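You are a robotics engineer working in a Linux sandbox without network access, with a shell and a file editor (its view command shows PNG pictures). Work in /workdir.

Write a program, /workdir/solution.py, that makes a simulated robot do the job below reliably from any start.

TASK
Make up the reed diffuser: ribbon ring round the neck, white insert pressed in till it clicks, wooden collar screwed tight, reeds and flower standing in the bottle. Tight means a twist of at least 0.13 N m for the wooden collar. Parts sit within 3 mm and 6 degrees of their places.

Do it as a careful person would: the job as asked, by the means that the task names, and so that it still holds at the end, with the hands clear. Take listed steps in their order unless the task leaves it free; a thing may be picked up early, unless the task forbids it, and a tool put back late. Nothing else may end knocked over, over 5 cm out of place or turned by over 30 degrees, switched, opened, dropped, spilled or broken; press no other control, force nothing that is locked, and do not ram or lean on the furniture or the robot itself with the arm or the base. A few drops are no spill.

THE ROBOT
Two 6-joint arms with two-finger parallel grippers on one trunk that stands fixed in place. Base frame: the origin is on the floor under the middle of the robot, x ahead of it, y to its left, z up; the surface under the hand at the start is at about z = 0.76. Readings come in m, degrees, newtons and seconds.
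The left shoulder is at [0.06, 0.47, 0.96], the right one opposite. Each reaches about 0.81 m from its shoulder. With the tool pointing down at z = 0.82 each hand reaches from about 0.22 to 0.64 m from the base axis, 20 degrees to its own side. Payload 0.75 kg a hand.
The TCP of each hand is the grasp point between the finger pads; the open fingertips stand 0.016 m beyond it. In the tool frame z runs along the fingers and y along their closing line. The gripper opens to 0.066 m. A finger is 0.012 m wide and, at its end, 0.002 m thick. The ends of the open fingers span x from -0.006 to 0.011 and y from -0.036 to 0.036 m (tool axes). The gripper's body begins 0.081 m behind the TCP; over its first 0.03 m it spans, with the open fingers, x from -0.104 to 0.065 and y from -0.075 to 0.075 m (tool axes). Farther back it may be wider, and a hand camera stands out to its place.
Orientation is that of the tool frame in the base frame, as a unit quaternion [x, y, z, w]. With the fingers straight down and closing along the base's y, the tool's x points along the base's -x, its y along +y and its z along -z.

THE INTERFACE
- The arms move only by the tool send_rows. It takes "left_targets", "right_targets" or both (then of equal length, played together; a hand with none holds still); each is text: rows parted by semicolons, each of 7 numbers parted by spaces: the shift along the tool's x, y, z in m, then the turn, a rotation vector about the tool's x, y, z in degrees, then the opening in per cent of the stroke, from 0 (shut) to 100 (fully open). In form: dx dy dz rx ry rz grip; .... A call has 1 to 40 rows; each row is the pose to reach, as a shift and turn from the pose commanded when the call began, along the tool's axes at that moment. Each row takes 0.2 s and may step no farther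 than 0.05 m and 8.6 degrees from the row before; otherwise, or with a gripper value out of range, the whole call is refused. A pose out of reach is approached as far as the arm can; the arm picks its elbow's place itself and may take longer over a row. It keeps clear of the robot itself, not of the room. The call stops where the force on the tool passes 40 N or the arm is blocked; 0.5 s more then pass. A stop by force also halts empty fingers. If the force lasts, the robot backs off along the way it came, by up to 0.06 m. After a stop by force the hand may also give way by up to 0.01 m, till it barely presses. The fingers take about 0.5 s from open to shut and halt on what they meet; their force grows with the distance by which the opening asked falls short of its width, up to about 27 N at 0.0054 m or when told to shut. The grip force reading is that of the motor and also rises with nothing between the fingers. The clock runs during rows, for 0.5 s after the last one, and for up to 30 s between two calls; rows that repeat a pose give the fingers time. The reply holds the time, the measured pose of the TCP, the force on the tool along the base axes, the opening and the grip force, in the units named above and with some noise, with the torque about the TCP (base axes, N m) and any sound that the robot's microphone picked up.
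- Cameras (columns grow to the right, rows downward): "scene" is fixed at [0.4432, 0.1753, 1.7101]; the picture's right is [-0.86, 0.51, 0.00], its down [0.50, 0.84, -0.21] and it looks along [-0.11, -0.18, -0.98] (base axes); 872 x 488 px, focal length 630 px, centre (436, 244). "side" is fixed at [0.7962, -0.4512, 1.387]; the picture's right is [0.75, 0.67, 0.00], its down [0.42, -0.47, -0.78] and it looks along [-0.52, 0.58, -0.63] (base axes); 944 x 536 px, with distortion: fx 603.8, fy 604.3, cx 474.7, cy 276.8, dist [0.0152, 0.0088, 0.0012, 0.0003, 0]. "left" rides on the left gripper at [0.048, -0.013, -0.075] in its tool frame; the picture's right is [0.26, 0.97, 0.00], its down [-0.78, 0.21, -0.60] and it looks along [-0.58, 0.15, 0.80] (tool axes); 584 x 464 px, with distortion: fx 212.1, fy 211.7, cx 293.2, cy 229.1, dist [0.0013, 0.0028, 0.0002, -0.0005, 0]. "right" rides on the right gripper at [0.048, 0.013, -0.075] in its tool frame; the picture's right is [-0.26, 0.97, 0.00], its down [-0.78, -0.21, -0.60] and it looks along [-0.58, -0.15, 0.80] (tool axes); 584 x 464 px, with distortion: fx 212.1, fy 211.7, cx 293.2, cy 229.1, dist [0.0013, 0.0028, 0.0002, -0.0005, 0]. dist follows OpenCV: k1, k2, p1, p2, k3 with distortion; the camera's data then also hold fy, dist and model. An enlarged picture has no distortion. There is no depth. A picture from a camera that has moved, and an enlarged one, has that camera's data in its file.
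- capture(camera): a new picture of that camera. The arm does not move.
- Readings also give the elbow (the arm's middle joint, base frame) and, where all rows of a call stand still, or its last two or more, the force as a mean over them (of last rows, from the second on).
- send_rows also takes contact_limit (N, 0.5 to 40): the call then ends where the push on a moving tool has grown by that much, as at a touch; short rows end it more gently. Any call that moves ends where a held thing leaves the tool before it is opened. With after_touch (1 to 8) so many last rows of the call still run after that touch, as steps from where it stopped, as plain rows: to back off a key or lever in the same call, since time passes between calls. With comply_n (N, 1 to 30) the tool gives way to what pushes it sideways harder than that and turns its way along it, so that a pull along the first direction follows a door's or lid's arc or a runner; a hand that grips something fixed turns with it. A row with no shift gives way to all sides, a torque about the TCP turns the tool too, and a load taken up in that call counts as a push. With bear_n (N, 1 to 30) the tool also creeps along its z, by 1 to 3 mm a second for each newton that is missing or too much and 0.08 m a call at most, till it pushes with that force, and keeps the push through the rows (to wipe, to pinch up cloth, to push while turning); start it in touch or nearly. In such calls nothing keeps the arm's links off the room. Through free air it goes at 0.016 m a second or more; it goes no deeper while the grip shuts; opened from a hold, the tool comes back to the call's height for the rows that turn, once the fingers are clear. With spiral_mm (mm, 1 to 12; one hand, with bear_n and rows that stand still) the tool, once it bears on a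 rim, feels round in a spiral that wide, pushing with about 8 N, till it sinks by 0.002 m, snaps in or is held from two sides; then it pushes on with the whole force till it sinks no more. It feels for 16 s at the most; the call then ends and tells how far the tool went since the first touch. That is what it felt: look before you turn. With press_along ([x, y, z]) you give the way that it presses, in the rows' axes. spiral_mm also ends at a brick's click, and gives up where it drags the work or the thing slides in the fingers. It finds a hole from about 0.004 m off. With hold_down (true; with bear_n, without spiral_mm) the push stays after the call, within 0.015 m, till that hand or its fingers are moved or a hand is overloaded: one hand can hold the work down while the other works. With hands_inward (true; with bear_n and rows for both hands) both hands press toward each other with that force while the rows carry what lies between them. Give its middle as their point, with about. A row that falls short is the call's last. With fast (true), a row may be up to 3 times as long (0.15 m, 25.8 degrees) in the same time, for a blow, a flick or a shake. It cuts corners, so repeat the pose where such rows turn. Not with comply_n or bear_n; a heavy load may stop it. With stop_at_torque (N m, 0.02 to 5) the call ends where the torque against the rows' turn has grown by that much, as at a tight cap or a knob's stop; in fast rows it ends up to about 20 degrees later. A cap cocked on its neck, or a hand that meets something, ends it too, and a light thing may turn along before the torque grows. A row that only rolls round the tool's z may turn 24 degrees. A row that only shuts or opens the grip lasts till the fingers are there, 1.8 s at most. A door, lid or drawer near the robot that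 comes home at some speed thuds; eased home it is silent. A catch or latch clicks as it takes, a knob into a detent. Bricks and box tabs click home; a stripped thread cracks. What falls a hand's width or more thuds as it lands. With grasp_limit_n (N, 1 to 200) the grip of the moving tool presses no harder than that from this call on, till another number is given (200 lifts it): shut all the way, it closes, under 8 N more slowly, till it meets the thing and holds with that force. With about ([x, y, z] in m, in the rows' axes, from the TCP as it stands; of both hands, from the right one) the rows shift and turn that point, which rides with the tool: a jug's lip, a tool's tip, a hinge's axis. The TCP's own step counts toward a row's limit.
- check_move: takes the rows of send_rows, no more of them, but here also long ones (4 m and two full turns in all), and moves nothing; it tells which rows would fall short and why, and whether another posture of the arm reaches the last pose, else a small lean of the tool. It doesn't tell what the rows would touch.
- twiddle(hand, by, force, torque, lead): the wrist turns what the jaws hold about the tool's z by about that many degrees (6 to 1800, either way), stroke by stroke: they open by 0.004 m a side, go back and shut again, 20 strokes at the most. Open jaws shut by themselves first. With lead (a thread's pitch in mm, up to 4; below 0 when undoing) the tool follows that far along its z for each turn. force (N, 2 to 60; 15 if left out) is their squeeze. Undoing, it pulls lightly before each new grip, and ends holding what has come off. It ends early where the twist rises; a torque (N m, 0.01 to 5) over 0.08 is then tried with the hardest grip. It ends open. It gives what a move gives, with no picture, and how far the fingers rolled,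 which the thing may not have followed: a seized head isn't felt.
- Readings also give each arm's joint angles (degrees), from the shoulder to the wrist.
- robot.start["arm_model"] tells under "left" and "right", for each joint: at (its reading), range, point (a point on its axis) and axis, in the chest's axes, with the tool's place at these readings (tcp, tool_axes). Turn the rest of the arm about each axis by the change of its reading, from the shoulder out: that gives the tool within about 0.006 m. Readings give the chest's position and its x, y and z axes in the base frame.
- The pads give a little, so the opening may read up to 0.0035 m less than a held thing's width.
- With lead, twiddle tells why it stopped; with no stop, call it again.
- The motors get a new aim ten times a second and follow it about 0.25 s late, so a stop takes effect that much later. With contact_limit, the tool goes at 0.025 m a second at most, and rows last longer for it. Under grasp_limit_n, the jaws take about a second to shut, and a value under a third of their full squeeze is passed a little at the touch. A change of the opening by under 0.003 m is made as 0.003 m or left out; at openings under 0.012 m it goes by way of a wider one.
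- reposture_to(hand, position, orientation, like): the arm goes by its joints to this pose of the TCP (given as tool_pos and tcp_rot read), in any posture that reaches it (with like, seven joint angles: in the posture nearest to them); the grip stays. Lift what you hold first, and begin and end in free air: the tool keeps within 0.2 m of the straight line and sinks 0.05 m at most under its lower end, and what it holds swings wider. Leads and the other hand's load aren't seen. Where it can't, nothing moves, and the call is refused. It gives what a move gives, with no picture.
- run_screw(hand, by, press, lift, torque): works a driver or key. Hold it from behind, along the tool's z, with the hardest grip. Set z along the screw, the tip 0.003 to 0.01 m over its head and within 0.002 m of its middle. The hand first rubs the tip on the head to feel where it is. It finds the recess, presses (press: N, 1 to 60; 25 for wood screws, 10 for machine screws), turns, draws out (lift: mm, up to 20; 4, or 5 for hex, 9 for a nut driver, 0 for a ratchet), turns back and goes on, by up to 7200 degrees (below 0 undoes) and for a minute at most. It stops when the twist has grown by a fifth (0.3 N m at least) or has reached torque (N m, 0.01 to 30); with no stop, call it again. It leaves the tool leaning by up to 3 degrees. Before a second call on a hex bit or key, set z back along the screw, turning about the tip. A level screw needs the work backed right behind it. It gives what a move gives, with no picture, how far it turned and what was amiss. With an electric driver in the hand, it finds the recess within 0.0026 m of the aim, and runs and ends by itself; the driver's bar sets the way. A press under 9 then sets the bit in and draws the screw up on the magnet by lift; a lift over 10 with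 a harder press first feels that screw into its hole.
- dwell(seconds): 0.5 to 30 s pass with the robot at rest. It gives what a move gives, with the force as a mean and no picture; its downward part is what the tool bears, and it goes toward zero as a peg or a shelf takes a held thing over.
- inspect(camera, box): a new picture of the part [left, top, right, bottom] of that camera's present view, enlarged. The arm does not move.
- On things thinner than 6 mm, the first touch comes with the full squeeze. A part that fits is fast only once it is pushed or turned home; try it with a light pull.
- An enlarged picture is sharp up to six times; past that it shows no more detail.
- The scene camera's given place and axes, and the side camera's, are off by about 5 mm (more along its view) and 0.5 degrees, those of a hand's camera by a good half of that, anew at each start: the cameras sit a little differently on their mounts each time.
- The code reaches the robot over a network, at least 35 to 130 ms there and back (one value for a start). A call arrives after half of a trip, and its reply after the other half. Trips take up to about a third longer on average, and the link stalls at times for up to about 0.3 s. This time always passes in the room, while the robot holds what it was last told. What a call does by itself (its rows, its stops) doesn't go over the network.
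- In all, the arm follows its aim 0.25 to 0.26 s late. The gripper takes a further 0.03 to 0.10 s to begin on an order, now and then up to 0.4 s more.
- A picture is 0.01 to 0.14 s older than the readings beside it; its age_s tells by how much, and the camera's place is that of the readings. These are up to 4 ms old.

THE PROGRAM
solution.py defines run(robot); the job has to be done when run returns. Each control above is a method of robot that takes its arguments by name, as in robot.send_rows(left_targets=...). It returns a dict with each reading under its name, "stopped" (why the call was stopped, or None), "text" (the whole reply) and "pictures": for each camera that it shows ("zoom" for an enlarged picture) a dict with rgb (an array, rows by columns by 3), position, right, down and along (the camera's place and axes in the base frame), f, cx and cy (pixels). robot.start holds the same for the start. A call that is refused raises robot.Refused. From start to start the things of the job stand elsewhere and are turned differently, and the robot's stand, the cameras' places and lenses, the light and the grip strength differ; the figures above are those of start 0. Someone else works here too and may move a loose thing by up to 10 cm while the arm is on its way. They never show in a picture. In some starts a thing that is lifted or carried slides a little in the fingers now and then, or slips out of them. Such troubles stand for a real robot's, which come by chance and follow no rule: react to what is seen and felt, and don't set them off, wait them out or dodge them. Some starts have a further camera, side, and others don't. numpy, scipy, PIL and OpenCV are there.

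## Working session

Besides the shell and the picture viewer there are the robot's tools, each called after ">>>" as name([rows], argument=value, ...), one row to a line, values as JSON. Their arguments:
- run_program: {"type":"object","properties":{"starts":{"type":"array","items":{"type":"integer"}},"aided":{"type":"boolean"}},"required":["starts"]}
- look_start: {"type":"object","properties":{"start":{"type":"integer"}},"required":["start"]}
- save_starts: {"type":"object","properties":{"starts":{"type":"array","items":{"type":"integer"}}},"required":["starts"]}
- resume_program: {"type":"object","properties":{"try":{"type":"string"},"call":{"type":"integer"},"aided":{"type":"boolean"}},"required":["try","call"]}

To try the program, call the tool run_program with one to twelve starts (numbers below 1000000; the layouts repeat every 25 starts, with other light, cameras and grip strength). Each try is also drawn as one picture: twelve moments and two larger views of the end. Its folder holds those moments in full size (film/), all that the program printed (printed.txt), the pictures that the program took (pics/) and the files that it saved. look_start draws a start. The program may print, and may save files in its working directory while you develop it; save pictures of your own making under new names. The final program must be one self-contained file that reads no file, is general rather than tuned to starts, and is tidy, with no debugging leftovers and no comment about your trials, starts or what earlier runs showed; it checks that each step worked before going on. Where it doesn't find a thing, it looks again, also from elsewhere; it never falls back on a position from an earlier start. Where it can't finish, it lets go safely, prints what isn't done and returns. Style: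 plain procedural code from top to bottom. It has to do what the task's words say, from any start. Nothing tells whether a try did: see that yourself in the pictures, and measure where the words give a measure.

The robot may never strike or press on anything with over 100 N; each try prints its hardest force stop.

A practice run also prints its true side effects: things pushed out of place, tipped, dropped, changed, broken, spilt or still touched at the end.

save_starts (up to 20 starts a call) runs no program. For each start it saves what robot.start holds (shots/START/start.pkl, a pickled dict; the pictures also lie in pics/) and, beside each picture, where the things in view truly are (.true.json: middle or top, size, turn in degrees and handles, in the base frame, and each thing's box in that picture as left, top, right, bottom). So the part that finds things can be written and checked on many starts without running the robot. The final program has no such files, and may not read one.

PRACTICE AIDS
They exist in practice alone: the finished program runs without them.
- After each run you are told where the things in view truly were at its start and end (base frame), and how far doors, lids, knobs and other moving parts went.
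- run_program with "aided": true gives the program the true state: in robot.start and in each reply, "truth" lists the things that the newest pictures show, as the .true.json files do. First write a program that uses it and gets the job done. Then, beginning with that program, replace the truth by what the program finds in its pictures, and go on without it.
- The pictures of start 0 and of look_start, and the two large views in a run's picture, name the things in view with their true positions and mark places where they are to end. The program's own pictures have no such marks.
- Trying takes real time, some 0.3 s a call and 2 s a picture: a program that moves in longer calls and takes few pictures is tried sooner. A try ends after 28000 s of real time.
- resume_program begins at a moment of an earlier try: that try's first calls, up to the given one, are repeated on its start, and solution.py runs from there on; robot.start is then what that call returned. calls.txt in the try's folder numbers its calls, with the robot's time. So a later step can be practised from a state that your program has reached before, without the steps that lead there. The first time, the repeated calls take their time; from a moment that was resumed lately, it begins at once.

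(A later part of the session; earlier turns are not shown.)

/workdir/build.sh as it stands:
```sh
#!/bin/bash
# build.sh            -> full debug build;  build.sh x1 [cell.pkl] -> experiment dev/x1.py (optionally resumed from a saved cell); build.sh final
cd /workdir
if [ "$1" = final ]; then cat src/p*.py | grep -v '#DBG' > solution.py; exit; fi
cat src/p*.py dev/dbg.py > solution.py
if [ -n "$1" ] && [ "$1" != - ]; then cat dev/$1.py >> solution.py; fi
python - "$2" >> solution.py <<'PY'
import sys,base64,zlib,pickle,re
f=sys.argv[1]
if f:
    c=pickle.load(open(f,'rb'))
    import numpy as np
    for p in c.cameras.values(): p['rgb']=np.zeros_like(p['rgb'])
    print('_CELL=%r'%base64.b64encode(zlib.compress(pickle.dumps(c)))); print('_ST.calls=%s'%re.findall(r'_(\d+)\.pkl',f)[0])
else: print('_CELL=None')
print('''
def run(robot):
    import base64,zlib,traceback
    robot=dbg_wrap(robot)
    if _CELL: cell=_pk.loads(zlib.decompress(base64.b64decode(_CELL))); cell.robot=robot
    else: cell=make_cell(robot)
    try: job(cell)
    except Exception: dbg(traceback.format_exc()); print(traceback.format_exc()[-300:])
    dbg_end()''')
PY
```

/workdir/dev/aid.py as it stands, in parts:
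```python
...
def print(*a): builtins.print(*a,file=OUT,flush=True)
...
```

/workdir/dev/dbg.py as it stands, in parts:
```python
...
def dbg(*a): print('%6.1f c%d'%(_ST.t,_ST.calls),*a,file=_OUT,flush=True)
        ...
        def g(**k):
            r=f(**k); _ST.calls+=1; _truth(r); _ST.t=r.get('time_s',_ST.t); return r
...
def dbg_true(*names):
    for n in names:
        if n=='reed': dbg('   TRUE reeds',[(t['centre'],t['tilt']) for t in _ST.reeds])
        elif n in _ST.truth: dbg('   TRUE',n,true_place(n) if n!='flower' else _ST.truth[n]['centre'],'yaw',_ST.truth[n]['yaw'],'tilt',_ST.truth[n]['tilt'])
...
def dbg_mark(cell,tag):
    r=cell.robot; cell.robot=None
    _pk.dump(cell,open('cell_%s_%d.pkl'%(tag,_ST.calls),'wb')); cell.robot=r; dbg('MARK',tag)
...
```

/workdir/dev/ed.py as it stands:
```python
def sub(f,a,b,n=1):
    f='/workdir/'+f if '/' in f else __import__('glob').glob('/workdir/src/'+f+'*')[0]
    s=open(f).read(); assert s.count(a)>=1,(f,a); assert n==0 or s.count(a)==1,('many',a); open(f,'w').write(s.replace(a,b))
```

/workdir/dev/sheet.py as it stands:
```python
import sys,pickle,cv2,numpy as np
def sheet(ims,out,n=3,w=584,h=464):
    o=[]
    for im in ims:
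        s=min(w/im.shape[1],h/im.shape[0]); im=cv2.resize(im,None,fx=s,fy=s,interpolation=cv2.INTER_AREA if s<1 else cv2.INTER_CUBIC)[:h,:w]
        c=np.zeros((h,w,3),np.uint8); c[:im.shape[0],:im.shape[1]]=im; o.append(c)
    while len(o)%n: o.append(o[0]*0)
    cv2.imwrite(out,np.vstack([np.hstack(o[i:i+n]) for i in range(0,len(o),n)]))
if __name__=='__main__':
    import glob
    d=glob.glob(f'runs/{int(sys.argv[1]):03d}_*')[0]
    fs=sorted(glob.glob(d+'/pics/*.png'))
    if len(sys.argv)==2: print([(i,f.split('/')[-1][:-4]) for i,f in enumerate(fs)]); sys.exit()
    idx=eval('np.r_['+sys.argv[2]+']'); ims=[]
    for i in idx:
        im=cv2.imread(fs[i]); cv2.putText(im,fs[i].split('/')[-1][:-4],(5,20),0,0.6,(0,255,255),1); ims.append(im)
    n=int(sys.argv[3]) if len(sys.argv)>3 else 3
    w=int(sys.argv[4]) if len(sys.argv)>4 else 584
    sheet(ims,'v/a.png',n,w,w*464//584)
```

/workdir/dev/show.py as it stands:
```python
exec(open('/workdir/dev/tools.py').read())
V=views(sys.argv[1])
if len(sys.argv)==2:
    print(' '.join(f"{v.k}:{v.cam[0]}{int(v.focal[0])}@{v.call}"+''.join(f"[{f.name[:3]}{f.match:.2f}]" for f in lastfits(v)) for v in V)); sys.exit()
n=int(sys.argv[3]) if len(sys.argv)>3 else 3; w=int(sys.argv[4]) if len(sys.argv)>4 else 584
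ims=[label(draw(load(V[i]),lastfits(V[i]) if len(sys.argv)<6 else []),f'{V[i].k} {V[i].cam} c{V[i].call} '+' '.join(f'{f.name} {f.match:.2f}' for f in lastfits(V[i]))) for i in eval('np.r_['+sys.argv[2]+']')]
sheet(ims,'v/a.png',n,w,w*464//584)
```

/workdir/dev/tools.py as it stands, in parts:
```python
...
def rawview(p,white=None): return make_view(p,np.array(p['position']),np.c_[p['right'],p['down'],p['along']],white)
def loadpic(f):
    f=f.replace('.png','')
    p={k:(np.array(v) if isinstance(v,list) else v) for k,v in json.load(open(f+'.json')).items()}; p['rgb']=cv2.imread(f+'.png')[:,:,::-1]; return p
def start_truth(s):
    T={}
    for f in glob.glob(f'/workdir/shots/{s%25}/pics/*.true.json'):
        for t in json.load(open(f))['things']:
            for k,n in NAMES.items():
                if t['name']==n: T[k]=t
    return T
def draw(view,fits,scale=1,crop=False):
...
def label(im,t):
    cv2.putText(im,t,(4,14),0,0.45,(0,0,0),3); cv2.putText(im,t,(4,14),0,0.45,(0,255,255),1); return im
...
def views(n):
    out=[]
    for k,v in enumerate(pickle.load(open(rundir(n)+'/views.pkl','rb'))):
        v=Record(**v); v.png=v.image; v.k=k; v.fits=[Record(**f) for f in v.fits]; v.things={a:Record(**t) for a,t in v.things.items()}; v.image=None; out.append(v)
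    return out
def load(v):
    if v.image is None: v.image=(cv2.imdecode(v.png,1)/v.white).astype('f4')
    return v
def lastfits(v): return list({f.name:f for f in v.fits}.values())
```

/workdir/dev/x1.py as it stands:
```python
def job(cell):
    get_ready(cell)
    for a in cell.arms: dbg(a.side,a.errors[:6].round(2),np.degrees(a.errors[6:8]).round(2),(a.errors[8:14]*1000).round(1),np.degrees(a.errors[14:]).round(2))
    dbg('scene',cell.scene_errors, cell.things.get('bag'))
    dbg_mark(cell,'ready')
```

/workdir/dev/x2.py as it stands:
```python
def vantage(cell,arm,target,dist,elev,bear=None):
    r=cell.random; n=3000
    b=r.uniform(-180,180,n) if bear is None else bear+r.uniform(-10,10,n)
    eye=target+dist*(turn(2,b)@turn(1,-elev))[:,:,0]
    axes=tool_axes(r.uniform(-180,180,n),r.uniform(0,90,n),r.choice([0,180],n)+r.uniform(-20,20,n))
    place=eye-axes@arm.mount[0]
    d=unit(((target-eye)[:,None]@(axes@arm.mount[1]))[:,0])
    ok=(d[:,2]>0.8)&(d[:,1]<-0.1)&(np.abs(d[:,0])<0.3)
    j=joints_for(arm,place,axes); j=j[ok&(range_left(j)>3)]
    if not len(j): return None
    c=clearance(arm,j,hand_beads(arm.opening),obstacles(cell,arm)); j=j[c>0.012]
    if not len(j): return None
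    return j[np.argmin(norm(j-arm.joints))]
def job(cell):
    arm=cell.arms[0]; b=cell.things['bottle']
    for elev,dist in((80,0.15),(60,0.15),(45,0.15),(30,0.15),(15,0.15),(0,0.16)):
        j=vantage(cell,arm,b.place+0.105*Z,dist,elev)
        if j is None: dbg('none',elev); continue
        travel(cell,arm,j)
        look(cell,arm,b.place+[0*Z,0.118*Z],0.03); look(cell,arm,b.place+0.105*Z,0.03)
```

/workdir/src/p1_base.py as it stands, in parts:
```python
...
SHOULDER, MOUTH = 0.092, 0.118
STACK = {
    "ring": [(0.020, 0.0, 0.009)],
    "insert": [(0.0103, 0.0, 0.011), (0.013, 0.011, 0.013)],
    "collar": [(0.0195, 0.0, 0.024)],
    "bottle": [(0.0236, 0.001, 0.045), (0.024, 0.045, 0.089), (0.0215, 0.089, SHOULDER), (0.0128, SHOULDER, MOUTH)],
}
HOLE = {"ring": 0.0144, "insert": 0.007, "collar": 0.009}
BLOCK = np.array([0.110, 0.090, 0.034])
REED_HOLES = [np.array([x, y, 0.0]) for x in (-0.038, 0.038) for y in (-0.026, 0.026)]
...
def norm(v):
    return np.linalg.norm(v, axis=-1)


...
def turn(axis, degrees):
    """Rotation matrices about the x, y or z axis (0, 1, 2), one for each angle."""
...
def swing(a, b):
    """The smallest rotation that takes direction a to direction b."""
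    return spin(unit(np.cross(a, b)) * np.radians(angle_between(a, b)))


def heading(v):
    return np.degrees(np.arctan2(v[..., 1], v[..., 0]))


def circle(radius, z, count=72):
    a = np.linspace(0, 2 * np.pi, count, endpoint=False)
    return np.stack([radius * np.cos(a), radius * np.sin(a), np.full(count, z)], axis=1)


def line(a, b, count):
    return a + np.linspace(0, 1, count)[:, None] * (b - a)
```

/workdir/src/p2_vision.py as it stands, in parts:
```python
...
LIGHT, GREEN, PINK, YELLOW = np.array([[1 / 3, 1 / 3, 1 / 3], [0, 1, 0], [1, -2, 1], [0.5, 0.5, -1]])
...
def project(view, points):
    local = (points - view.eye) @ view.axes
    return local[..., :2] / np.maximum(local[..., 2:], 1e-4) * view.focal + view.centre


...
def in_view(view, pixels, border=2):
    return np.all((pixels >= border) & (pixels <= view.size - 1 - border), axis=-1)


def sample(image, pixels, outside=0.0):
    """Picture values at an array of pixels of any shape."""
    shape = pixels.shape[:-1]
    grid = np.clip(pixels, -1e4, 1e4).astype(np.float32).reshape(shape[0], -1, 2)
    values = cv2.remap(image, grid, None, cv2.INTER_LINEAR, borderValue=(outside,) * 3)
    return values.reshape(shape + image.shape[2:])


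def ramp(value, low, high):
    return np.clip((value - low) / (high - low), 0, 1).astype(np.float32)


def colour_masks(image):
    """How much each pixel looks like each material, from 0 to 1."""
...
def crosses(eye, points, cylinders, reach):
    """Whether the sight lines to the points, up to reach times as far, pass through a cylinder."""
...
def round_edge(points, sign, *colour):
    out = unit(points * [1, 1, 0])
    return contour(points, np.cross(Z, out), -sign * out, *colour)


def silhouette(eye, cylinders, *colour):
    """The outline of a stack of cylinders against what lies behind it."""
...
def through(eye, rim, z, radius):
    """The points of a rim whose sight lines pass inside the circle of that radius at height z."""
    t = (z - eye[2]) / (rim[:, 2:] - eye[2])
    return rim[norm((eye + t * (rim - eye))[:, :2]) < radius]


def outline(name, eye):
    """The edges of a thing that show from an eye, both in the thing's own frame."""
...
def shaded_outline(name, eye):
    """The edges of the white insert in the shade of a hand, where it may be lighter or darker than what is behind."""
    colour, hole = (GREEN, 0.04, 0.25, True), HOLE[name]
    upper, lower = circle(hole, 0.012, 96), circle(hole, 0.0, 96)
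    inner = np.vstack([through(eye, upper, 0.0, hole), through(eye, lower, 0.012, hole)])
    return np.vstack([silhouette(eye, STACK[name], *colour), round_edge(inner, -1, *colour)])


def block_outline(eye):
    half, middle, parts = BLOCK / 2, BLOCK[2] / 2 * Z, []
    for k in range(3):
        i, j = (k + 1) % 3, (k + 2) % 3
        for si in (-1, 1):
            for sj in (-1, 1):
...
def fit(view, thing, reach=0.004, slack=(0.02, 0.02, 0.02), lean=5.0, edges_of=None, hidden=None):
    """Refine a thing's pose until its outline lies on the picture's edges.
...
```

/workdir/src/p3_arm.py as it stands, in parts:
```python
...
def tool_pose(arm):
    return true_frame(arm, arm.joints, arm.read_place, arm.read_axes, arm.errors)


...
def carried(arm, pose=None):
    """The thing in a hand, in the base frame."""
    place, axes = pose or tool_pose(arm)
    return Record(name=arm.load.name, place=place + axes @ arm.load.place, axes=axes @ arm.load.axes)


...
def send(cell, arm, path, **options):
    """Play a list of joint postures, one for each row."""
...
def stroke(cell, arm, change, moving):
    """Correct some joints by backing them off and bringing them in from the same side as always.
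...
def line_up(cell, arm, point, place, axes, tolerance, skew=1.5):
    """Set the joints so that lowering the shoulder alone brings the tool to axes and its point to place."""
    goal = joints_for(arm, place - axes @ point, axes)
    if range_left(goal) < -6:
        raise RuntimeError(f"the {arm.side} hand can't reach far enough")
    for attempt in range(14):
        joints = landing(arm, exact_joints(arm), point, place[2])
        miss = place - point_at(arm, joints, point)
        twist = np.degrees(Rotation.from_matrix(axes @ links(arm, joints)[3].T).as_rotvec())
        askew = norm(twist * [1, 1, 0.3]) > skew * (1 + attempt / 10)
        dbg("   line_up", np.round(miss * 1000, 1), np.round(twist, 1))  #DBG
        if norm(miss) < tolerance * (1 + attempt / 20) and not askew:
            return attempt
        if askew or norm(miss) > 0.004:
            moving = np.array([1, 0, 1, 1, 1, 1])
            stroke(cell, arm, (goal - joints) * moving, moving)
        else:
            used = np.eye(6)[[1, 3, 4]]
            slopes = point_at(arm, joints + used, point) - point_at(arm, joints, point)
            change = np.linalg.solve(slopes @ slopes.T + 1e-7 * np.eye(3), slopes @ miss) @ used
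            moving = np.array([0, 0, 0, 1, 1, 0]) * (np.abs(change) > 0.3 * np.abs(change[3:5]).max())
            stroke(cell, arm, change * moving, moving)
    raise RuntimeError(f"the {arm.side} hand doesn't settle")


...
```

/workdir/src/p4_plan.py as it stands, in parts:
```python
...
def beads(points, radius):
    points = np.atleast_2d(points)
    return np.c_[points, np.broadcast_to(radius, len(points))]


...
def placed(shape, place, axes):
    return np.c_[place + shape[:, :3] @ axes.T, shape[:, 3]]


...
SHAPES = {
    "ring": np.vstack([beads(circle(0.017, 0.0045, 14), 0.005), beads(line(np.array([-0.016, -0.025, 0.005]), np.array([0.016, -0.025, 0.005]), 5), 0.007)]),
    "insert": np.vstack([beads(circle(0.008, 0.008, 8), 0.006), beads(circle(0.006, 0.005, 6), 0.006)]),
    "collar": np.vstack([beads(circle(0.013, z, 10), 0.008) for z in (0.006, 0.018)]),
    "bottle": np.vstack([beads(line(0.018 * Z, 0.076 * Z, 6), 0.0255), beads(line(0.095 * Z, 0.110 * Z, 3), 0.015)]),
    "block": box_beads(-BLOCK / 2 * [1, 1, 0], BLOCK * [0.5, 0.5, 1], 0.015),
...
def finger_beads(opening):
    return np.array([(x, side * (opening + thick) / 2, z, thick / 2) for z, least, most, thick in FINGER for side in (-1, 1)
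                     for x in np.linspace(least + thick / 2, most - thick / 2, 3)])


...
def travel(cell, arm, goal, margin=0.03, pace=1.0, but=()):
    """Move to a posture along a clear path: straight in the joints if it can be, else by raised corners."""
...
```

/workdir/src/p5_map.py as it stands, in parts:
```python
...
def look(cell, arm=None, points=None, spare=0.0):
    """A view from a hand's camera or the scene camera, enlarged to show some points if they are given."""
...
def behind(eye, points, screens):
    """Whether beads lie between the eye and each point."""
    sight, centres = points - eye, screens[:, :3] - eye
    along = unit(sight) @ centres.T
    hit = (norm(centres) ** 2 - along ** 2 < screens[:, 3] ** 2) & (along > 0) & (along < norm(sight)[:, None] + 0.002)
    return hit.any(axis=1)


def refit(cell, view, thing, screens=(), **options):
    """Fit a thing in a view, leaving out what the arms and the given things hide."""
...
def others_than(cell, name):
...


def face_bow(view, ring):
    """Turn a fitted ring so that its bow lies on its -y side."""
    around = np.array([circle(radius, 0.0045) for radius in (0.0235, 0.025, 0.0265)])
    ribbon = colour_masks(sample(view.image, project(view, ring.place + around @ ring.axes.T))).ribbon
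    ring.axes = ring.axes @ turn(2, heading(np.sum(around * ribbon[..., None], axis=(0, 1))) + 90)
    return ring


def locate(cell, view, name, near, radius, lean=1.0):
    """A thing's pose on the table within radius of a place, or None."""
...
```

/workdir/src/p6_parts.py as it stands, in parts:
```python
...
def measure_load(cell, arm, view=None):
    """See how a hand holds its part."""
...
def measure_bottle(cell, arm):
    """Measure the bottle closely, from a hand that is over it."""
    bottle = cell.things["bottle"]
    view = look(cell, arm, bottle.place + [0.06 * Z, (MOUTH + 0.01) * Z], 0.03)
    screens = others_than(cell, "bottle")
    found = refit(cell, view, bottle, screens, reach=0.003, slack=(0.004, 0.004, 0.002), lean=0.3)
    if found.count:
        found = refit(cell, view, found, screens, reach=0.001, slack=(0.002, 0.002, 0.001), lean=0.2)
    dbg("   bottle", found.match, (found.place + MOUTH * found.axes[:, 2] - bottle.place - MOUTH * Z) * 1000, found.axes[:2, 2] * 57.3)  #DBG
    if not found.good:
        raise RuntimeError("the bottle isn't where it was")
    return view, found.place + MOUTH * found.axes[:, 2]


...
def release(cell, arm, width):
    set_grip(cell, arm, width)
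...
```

View /workdir/v/a.png

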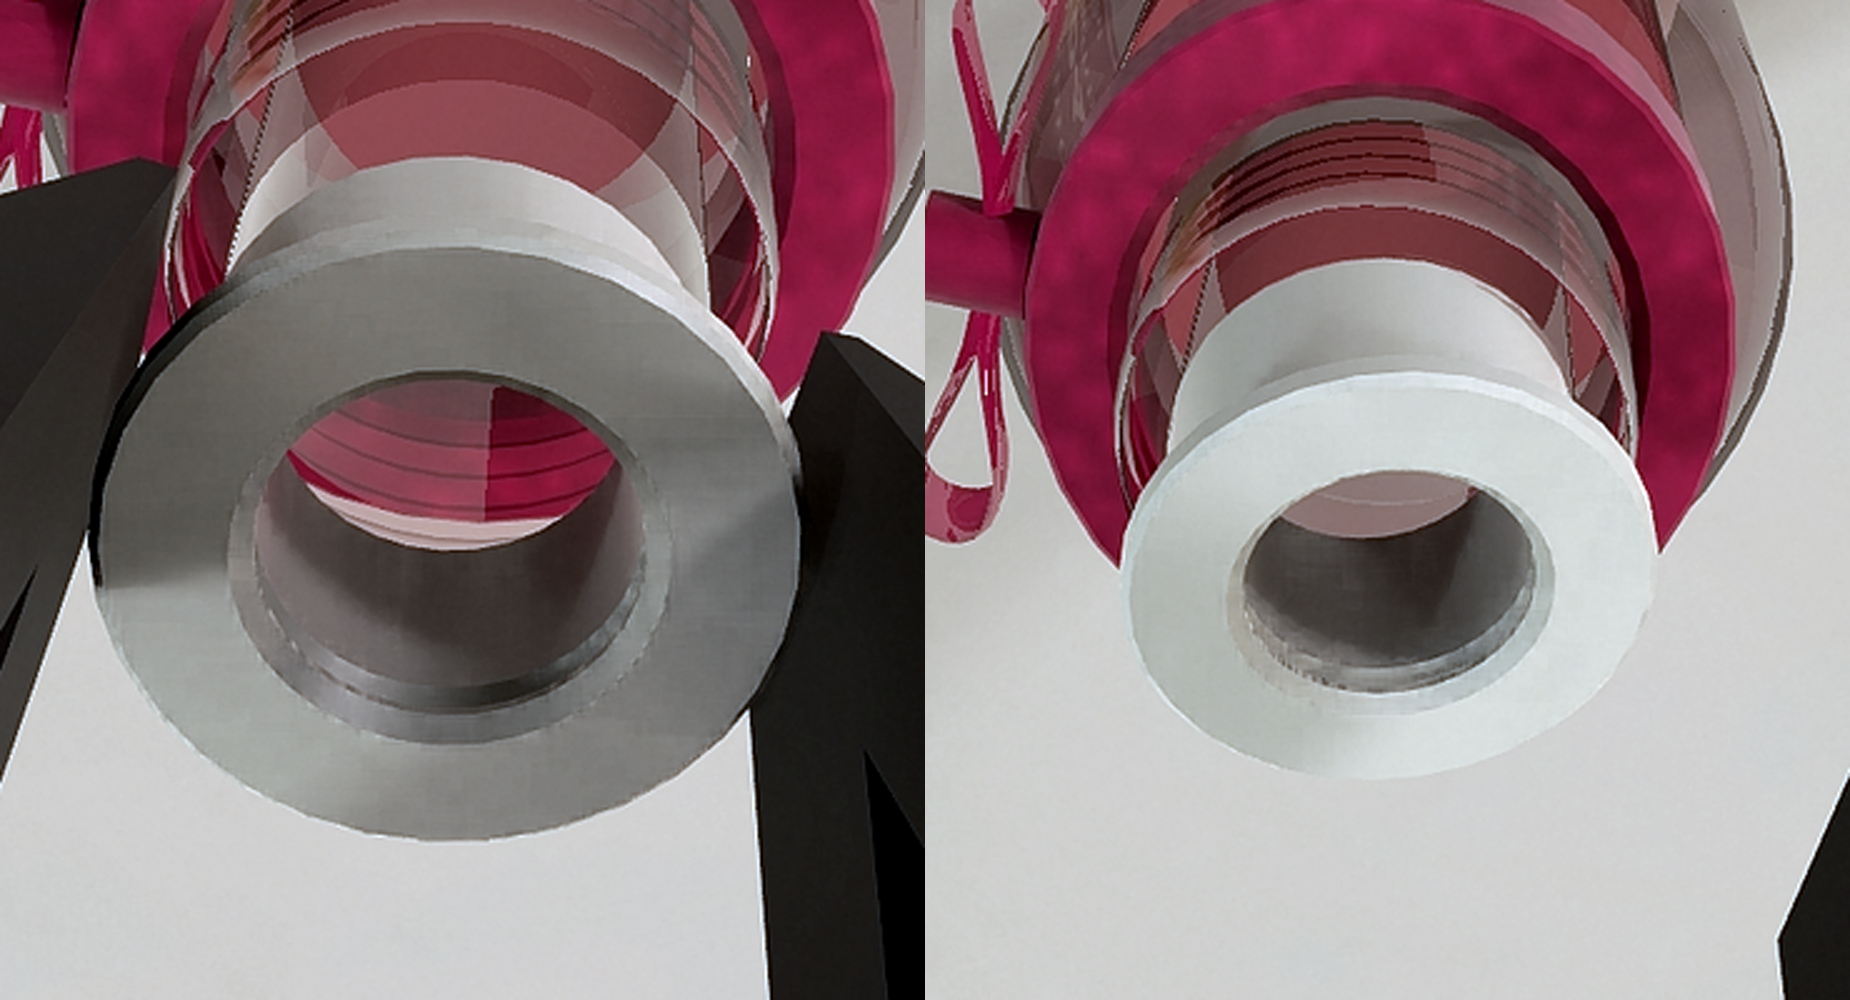

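```bash
cd /workdir && cat > /tmp/a.py <<'E'
exec(open('/workdir/dev/tools.py').read())
ims=[]
def mouth_outline(name,eye):
    e=outline(name,eye); e=e[e[:,2]<0.1]
    return np.vstack([e,round_edge(circle(0.0128,MOUTH,120),1,GREEN,0.03,0.15,True)])
for run,ks in ((19,(4,5,6,7,8,9,10,11,12)),(17,(1,3,5)),(18,(10,))):
  V=views(run)
  for k in ks:
    v=load(V[k]); b=v.things['bottle']; scr=[v.screens]
    if run==19:
        ring=v.things['ring']; 
        if k==4: print('ring yaw',heading(ring.axes[:,0]),ring.place,ring.axes[:,2])
        scr.append(placed(SHAPES['ring'],ring.place,turn(2,-45)))
        if k<12: tp,ta=v.tool; scr.append(placed(SHAPES['insert'],tp+ta@[-0.0015,0,0.020],np.eye(3)))
    scr=np.vstack(scr); hid=lambda p: behind(v.eye,p,scr)
    f=fit(v,b,reach=0.002,hidden=hid,lean=0.3,slack=(.002,.002,.001),edges_of=mouth_outline); f=fit(v,f,reach=0.0007,edges_of=mouth_outline,hidden=hid,lean=0.3,slack=(.002,.002,.002))
    C=np.linalg.inv(f.sharp[:3,:3])
    print(run,k,'%.2f'%f.match,f.count,((f.place+0.118*f.axes[:,2])*1000).round(2),(f.axes[:2,2]*57).round(2),np.sqrt(np.diag(C))*1000)
    ims.append(label(draw(v,[f]),str(k)))
sheet(ims[:12],'v/a.png',4,470,373)
E
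python /tmp/a.py
```

```text
ring yaw -153.7458027956712 [0.4399 0.0812 0.852 ] [0.032  0.0119 0.9994]
19 4 0.77 167 [440.3   81.41 878.76] [-0.09  0.19] [0.0897 0.0483 0.2809]
19 5 0.50 54 [440.37  81.39 878.64] [0.19 0.14] [0.3071 0.1928 0.6238]
19 6 0.77 144 [440.21  81.37 878.42] [0.03 0.17] [0.1031 0.0507 0.3243]
19 7 0.59 55 [440.04  81.48 878.67] [0.12 0.16] [0.1218 0.0732 0.3096]
19 8 0.82 128 [440.24  81.56 878.8 ] [-0.    0.24] [0.1092 0.0644 0.363 ]
19 9 0.89 70 [440.27  81.52 878.51] [0.25 0.18] [0.1125 0.068  0.3316]
19 10 0.76 106 [440.15  81.94 878.1 ] [-0.02  0.34] [0.1347 0.0589 0.4101]
19 11 0.74 51 [440.02  81.83 878.3 ] [-0.    0.11] [0.1181 0.051  0.3555]
19 12 0.76 123 [440.47  81.2  878.14] [0.1 0.1] [0.0827 0.0406 0.2387]
17 1 0.94 204 [441.24  81.54 877.46] [ 0.1  -0.08] [0.0275 0.0195 0.1183]
17 3 0.96 192 [441.15  81.62 878.06] [0.04 0.06] [0.083  0.0456 0.1399]
17 5 0.95 142 [441.34  82.02 877.81] [ 0.17 -0.15] [0.1186 0.1027 0.1258]
18 10 0.86 145 [439.6   80.67 878.17] [-0.14 -0.28] [0.0988 0.1207 0.1569]
```

View /workdir/v/a.png

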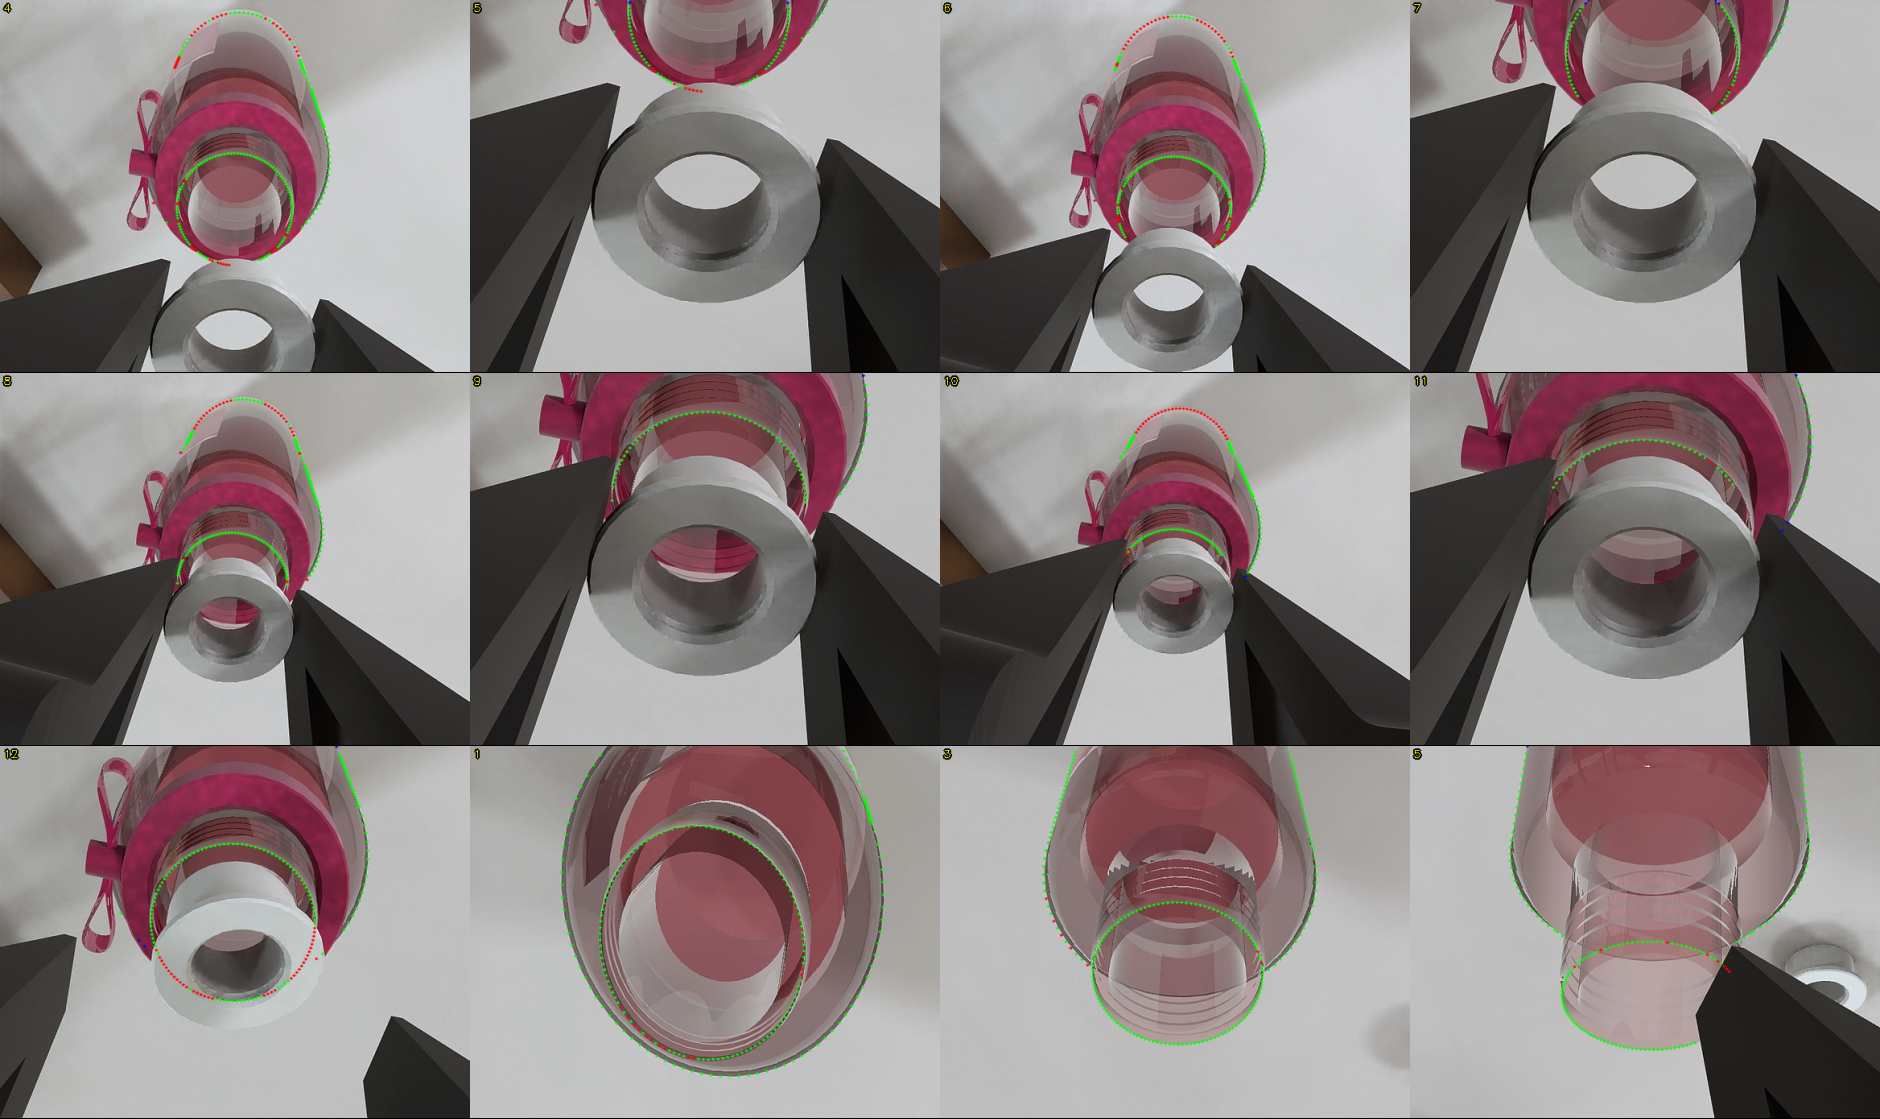

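```bash
cd /workdir && python - <<'E'
exec(open('/workdir/dev/ed.py').read())
sub('p1','"insert": [(0.0103, 0.0, 0.011), (0.013, 0.011, 0.013)],','"insert": [(0.0102, 0.0, 0.0108), (0.01275, 0.0108, 0.0128)],')
sub('p1','"insert": 0.007,','"insert": 0.0069,')
sub('p2','''    colour, hole = (GREEN, 0.04, 0.25, True), HOLE[name]
    upper, lower = circle(hole, 0.012, 96), circle(hole, 0.0, 96)
    inner = np.vstack([through(eye, upper, 0.0, hole), through(eye, lower, 0.012, hole)])
    return np.vstack([silhouette(eye, STACK[name], *colour), round_edge(inner, -1, *colour)])
''','''    colour, hole = (GREEN, 0.04, 0.25, True), HOLE[name]
    upper, lower = circle(hole, 0.0118, 96), circle(hole, 0.0, 96)
    inner = np.vstack([through(eye, upper, 0.0, hole), through(eye, lower, 0.0118, hole)])
    return np.vstack([silhouette(eye, STACK[name], *colour), round_edge(inner, -1, *colour)])


def rim_outline(name, eye):
    """The bottle's body and the whole rim of its mouth, which shows from close by."""
    body = outline(name, eye)
    return np.vstack([body[body[:, 2] < SHOULDER + 1e-4], round_edge(circle(0.0128, MOUTH, 120), 1, GREEN, 0.03, 0.15, True)])
''')
sub('p5','''    around = np.array([circle(radius, 0.0045) for radius in (0.0235, 0.025, 0.0265)])
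    ribbon = colour_masks(sample(view.image, project(view, ring.place + around @ ring.axes.T))).ribbon
    ring.axes = ring.axes @ turn(2, heading(np.sum(around * ribbon[..., None], axis=(0, 1))) + 90)
    return ring
''','''    yaws = np.arange(0, 360, 5)
    bows = BOW @ np.swapaxes(turn(2, yaws), 1, 2)
    shown = ~crosses((view.eye - ring.place) @ ring.axes, bows.reshape(-1, 3), [(0.021, 0, 0.009)], np.inf)
    rgb = sample(view.image, project(view, ring.place + bows @ ring.axes.T))
    pink = ramp(rgb @ PINK / np.maximum(rgb[..., 1], 0.1), 0.15, 0.5) - 0.3
    ring.axes = ring.axes @ turn(2, yaws[np.argmax(np.sum(pink * shown.reshape(pink.shape), axis=1))])
    return ring
''')
sub('p1','''BLOCK = np''','''BOW = np.array([[x, y, 0.0045] for x in np.arange(-0.018, 0.019, 0.003) for y in (-0.023, -0.025)])
BLOCK = np''')
sub('p4','beads(line(np.array([-0.016, -0.025, 0.005]), np.array([0.016, -0.025, 0.005]), 5), 0.007)','beads(BOW[1::4], 0.006)')
sub('p6','''    screens = others_than(cell, "bottle")
    found = refit(cell, view, bottle, screens, reach=0.003, slack=(0.004, 0.004, 0.002), lean=0.3)
    if found.count:
        found = refit(cell, view, found, screens, reach=0.001, slack=(0.002, 0.002, 0.001), lean=0.2)
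''','''    screens = others_than(cell, "bottle")
    found = refit(cell, view, bottle, screens, reach=0.002, slack=(0.002, 0.002, 0.001), lean=0.3, edges_of=rim_outline)
    if found.count:
        found = refit(cell, view, found, screens, reach=0.0007, slack=(0.002,) * 3, lean=0.3, edges_of=rim_outline)
''')
sub('p3','''            change = np.linalg.solve(slopes @ slopes.T + 1e-7 * np.eye(3), slopes @ miss) @ used
            moving = np.array([0, 0, 0, 1, 1, 0]) * (np.abs(change) > 0.3 * np.abs(change[3:5]).max())
            stroke(cell, arm, change * moving, moving)
''','''            change = np.linalg.solve(slopes @ slopes.T + 1e-7 * np.eye(3), slopes @ miss) @ used
            moving = np.array([0, 0, 0, 1, 1, 0])
            stroke(cell, arm, change * moving * (0.4 + 0.6 * ramp(norm(miss), 0.001, 0.003)), moving)
''')
sub('p3','for attempt in range(14):','for attempt in range(30):')
sub('p3','tolerance * (1 + attempt / 20)','tolerance * (1 + attempt / 30)')
E
cat > /tmp/a.py <<'E'
exec(open('/workdir/dev/tools.py').read())
def dbg_fit(*a): pass
cell=Record(things={},arms=[]); E=[]
for s in range(20):
    T=start_truth(s); b=np.array(T['ring']['centre'])-0.004*Z
    for cam in ('scene','left','right'):
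        v=rawview(loadpic(f'/workdir/shots/{s}/pics/000_{cam}.png')); v.screens=np.zeros((0,4))
        if not in_view(v,project(v,b),15): continue
        f=locate(cell,v,'ring',b,0.06,lean=3)
        if f: E.append(round((heading(f.axes[:,0])-T['ring']['yaw']+180)%360-180))
print(E)
V=views(18)
for k in (0,1): v=load(V[k]); print(heading(face_bow(v,lastfits(v)[0]).axes[:,0]))
E
python /tmp/a.py
cat > dev/x4.py <<'E'
OFF=0.0
def job(cell):
    arm=cell.arms[0]; cell.things['ring'].axes=turn(2,-45)
    measure_load(cell,arm)
    view,mouth=measure_bottle(cell,arm)
    axes=swing(carried(arm).axes[:,2],Z)@tool_pose(arm)[1]
    line_up(cell,arm,arm.load.place,mouth,axes,0.001)
    lower(cell,arm,arm.load.place,mouth[2]+0.004,0.002)
    for k in range(4):
        view,mouth=measure_bottle(cell,arm); measure_load(cell,arm)
        c=carried(arm); dbg('offset',(c.place-mouth)*1000,c.axes[:2,2]*57.3); dbg_true('insert','bottle')
        goal=mouth+OFF*X
        if norm((c.place-goal)[:2])<0.0003: break
        line_up(cell,arm,arm.load.place,np.r_[goal[:2],c.place[2]],swing(c.axes[:,2],Z)@tool_pose(arm)[1],0.00025,3)
    dbg_mark(cell,'hover')
    _ST.joints=True; send(cell,arm,[arm.aim])
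    release(cell,arm,0.04); look(cell,arm,mouth,0.03); dbg_true('insert','bottle')
    dbg_mark(cell,'in')
E
./build.sh x4 runs/019_start0/cell_over_134.pkl
```

```text
[-3, -3, -1, 28, -2, -1, 2, -3, -3, 2, -3, -2, 3, 1, -4, 4, -1, -1, 1, 1, 1, 1, -4, -2, -7, -2, 1, -4, 2, 2, 2, 6, 6, -4, 1, 1, 1, 1, 1, 0, 3, 3, -3, 2]
-25.000171766312615
-24.999853282785374
```

>>> resume_program(try="019_start0", call=134, aided=true)

```text
start 0: the program ran to its end; ended at 191 s after 10 calls; force stops 0; side effects: none; picture: runs/022_start0/film.png
truly, at the start (base frame, m): diffuser bottle middle [0.439, 0.083, 0.819], turned -46.0 degrees; ribbon ring middle [0.516, -0.139, 0.764], turned -17.0 degrees; reed middle [0.389, -0.047, 0.859], turned -90.0 degrees; reed middle [0.389, -0.123, 0.859], turned -90.0 degrees; reed middle [0.441, -0.047, 0.859], turned -90.0 degrees; wood flower middle [0.302, -0.114, 0.765], turned 39.0 degrees; neck insert middle [0.497, 0.21, 0.766], turned -7.0 degrees; wooden collar middle [0.338, 0.009, 0.772], turned 29.0 degrees; reed block middle [0.415, -0.085, 0.777], turned -90.0 degrees; 25 dollar hang tag middle [0.338, 0.287, 0.76], turned 177.0 degrees; 35 dollar hang tag middle [0.395, 0.287, 0.76], turned 180.0 degrees; 50 dollar hang tag middle [0.452, 0.287, 0.76], turned -177.0 degrees; fern gift bow middle [0.703, 0.191, 0.986], turned -88.0 degrees; fern gift bag front handle middle [0.721, 0.195, 1.003], turned -88.0 degrees; fern gift bag back handle middle [0.767, 0.2, 1.009], turned -90.0 degrees; bottle cap middle [0.744, 0.234, 0.914], turned -83.0 degrees
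truly, at the end (base frame, m): diffuser bottle middle [0.439, 0.083, 0.819], turned -46.0 degrees; ribbon ring middle [0.438, 0.08, 0.856], turned -41.0 degrees; reed middle [0.389, -0.047, 0.859], turned -90.0 degrees; reed middle [0.389, -0.123, 0.859], turned -90.0 degrees; reed middle [0.441, -0.047, 0.859], turned -90.0 degrees; wood flower middle [0.302, -0.114, 0.765], turned 39.0 degrees; neck insert middle [0.44, 0.082, 0.882], turned -12.0 degrees; wooden collar middle [0.338, 0.009, 0.772], turned 29.0 degrees; reed block middle [0.415, -0.085, 0.777], turned -90.0 degrees; 50 dollar hang tag middle [0.452, 0.287, 0.76], turned -177.0 degrees; 35 dollar hang tag middle [0.395, 0.287, 0.76], turned 180.0 degrees; 25 dollar hang tag middle [0.338, 0.287, 0.76], turned 177.0 degrees; packed bath pouf middle [0.696, 0.217, 0.815], turned -86.0 degrees; fern gift bow middle [0.703, 0.191, 0.986], turned -88.0 degrees; clear cap middle [0.75, 0.159, 0.934], turned -85.0 degrees; fern gift bag middle [0.736, 0.201, 0.861]
```

```bash
cd /workdir && cat runs/022_start0/out.txt | cut -c1-220
```

```text
   0.0 c135    load 0.9337349397590361 [-0.4998  0.3632  1.639 ] [-1.5247  2.1106]
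   0.0 c136    bottle 0.7736842105263158 [-0.3974  0.4542  0.2559] [-0.3238  0.1974]
   0.0 c136    line_up [ 0.  -0.9 -0. ] [ 0.2 -0.4  0. ]
 188.2 c140    bottle 0.7707006369426752 [-0.1652  0.6906  0.3854] [-0.264   0.2775]
 188.2 c141    load 0.9404761904761905 [-0.0821 -0.1929 -0.0872] [0.8772 1.8227]
 188.2 c141 offset [ 0.0675 -0.0777  3.971 ] [0.8772 1.8227]
 188.2 c141    TRUE insert [0.439  0.084  0.8835] yaw -22.0 tilt 3
 188.2 c141    TRUE bottle [0.439 0.083 0.76 ] yaw -46.0 tilt 0
 188.2 c141 MARK hover
 189.4 c142       J l aim [43.3  43.45 51.66  5.4  87.08 -2.19] lag [-0.03  0.37  0.68 -0.08 -0.19 -0.08] p [440.3  82.6 902.8] F [-7.3  6.4  0. ] T [-0.14 -0.06  0.01] o 0.0248
 190.4 c143       J l aim [43.3  43.45 51.66  5.4  87.08 -2.19] lag [-0.04  0.46  0.58  0.03 -0.22 -0.1 ] p [440.4  82.1 902.5] F [ 0.6 -0.4  1.5] T [ 0.12  0.08 -0.03] o 0.0396
 190.4 c144    TRUE insert [0.44   0.082  0.8755] yaw -12.0 tilt 39
 190.4 c144    TRUE bottle [0.439 0.083 0.76 ] yaw -46.0 tilt 0
 190.4 c144 MARK in
```

```bash
cd /workdir && python dev/show.py 22 "2,3,4" 3 600
```

```text
(no output)
```

View /workdir/v/a.png

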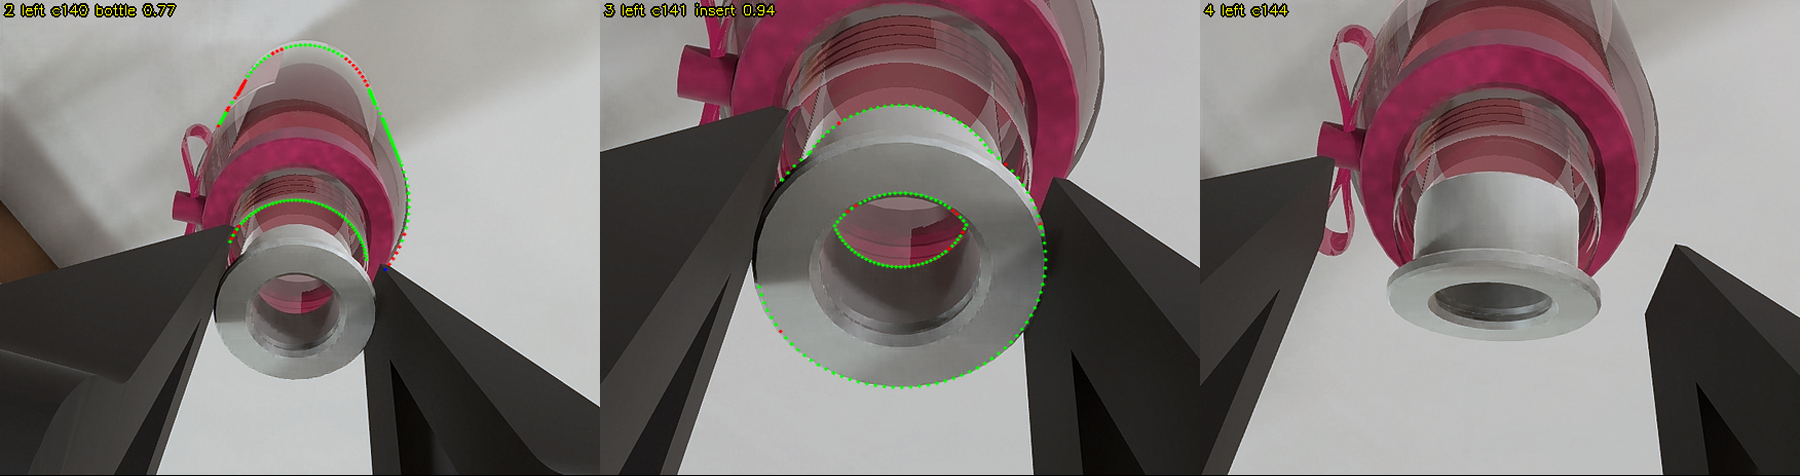

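```bash
cd /workdir && sed -n '1,13p' dev/x2.py > dev/x4.py && cat >> dev/x4.py <<'E'
def job(cell):
    left,arm=cell.arms; b=cell.things['bottle']; t=b.place+0.12*Z
    for elev,dist,bear in ((15,0.17,215),(15,0.17,-45),(20,0.17,45),(30,0.2,250)):
        j=None
        for k in range(6):
            if j is None: j=vantage(cell,arm,t,dist+0.015*k,elev,bear)
        if j is None: dbg('none',elev); continue
        try: travel(cell,arm,j)
        except RuntimeError as e: dbg(e); continue
        look(cell,arm,t,0.02); measure_bottle(cell,left); measure_load(cell,left); dbg(carried(left).place); dbg_true('insert')
E
./build.sh x4 runs/022_start0/cell_hover_141.pkl
```

```text
(no output)
```

>>> resume_program(try="022_start0", call=141, aided=true)

```text
start 0: the program ran to its end; ended at 194 s after 4 calls; force stops 0; side effects: rd insert is still touched; picture: runs/023_start0/film.png
truly, at the start (base frame, m): diffuser bottle middle [0.439, 0.083, 0.819], turned -46.0 degrees; ribbon ring middle [0.516, -0.139, 0.764], turned -17.0 degrees; reed middle [0.389, -0.047, 0.859], turned -90.0 degrees; reed middle [0.389, -0.123, 0.859], turned -90.0 degrees; reed middle [0.441, -0.047, 0.859], turned -90.0 degrees; wood flower middle [0.302, -0.114, 0.765], turned 39.0 degrees; neck insert middle [0.497, 0.21, 0.766], turned -7.0 degrees; wooden collar middle [0.338, 0.009, 0.772], turned 29.0 degrees; reed block middle [0.415, -0.085, 0.777], turned -90.0 degrees; 25 dollar hang tag middle [0.338, 0.287, 0.76], turned 177.0 degrees; 35 dollar hang tag middle [0.395, 0.287, 0.76], turned 180.0 degrees; 50 dollar hang tag middle [0.452, 0.287, 0.76], turned -177.0 degrees; fern gift bow middle [0.703, 0.191, 0.986], turned -88.0 degrees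; fern gift bag front handle middle [0.721, 0.195, 1.003], turned -88.0 degrees; fern gift bag back handle middle [0.767, 0.2, 1.009], turned -90.0 degrees; bottle cap middle [0.744, 0.234, 0.914], turned -83.0 degrees
truly, at the end (base frame, m): diffuser bottle middle [0.439, 0.083, 0.819], turned -46.0 degrees; ribbon ring middle [0.438, 0.08, 0.856], turned -41.0 degrees; reed middle [0.389, -0.047, 0.859], turned -90.0 degrees; reed middle [0.389, -0.123, 0.859], turned -90.0 degrees; reed middle [0.441, -0.047, 0.859], turned -90.0 degrees; wood flower middle [0.302, -0.114, 0.765], turned 39.0 degrees; neck insert middle [0.439, 0.083, 0.89], turned -22.0 degrees; wooden collar middle [0.338, 0.009, 0.772], turned 29.0 degrees; reed block middle [0.415, -0.085, 0.777], turned -90.0 degrees; 50 dollar hang tag middle [0.452, 0.287, 0.76], turned -177.0 degrees; 35 dollar hang tag middle [0.395, 0.287, 0.76], turned 180.0 degrees; 25 dollar hang tag middle [0.338, 0.287, 0.76], turned 177.0 degrees; packed bath pouf middle [0.696, 0.217, 0.815], turned -86.0 degrees; fern gift bow middle [0.703, 0.191, 0.986], turned -88.0 degrees; clear cap middle [0.75, 0.159, 0.934], turned -85.0 degrees; fern gift bag middle [0.736, 0.201, 0.861]
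```

```bash
cd /workdir && cat runs/023_start0/out.txt | cut -c1-220; python dev/show.py 23
```

```text
   0.0 c141    travel right 26 3 [ 70.  33.  85. -68.  40.  79.] [0.221 0.016]
 193.5 c144    bottle 0.7388535031847133 [-0.1744  0.6125  0.4026] [-0.245  0.246]
 193.5 c145    load 0.9464285714285714 [-0.0162  0.0131  0.0297] [0.9864 2.0296]
 193.5 c145 [0.4407 0.0812 0.882 ]
 193.5 c145    TRUE insert [0.439  0.083  0.8835] yaw -22.0 tilt 3
 193.5 c145 none 15
 193.5 c145 none 20
 193.5 c145 the right arm finds no clear path
0:r1270@143 1:l600@144[bot0.74] 2:l1086@145[ins0.95]
```

```bash
cd /workdir && cat > /tmp/a.py <<'E'
exec(open('/workdir/dev/tools.py').read())
V=views(23); v=load(V[0]); b=v.things['bottle']; print(v.eye-b.place-0.118*Z)
ring=v.things['ring']
scr=np.vstack([placed(SHAPES['ring'],ring.place,turn(2,-45)),placed(finger_beads(0.0248),*V[1].tool)]); hid=lambda p: behind(v.eye,p,scr)
f=fit(v,b,reach=0.003,hidden=hid,lean=0.3,edges_of=rim_outline); f=fit(v,f,reach=0.0007,edges_of=rim_outline,hidden=hid,lean=0.3)
m=f.place+MOUTH*f.axes[:,2]; print(f.match,m)
i=lastfits(V[2])[0]; g=fit(v,i,reach=0.003,edges_of=shaded_outline,hidden=hid); g=fit(v,g,reach=0.001,edges_of=shaded_outline,hidden=hid); print(g.match,(g.place-m)*1000,g.axes[:2,2]*57)
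cv2.imwrite('v/a.png',np.hstack([cv2.resize(draw(v,[]),None,fx=1.6,fy=1.6,interpolation=cv2.INTER_CUBIC),draw(v,[f,g],1.6)[:742,:934]]))
E
python /tmp/a.py
```

```text
[-0.1477 -0.0788  0.0361]
0.712 [0.4559 0.0884 0.8737]
0.8653846153846154 [-15.3503  -5.619    9.0722] [ 3.0045 -0.2774]
```

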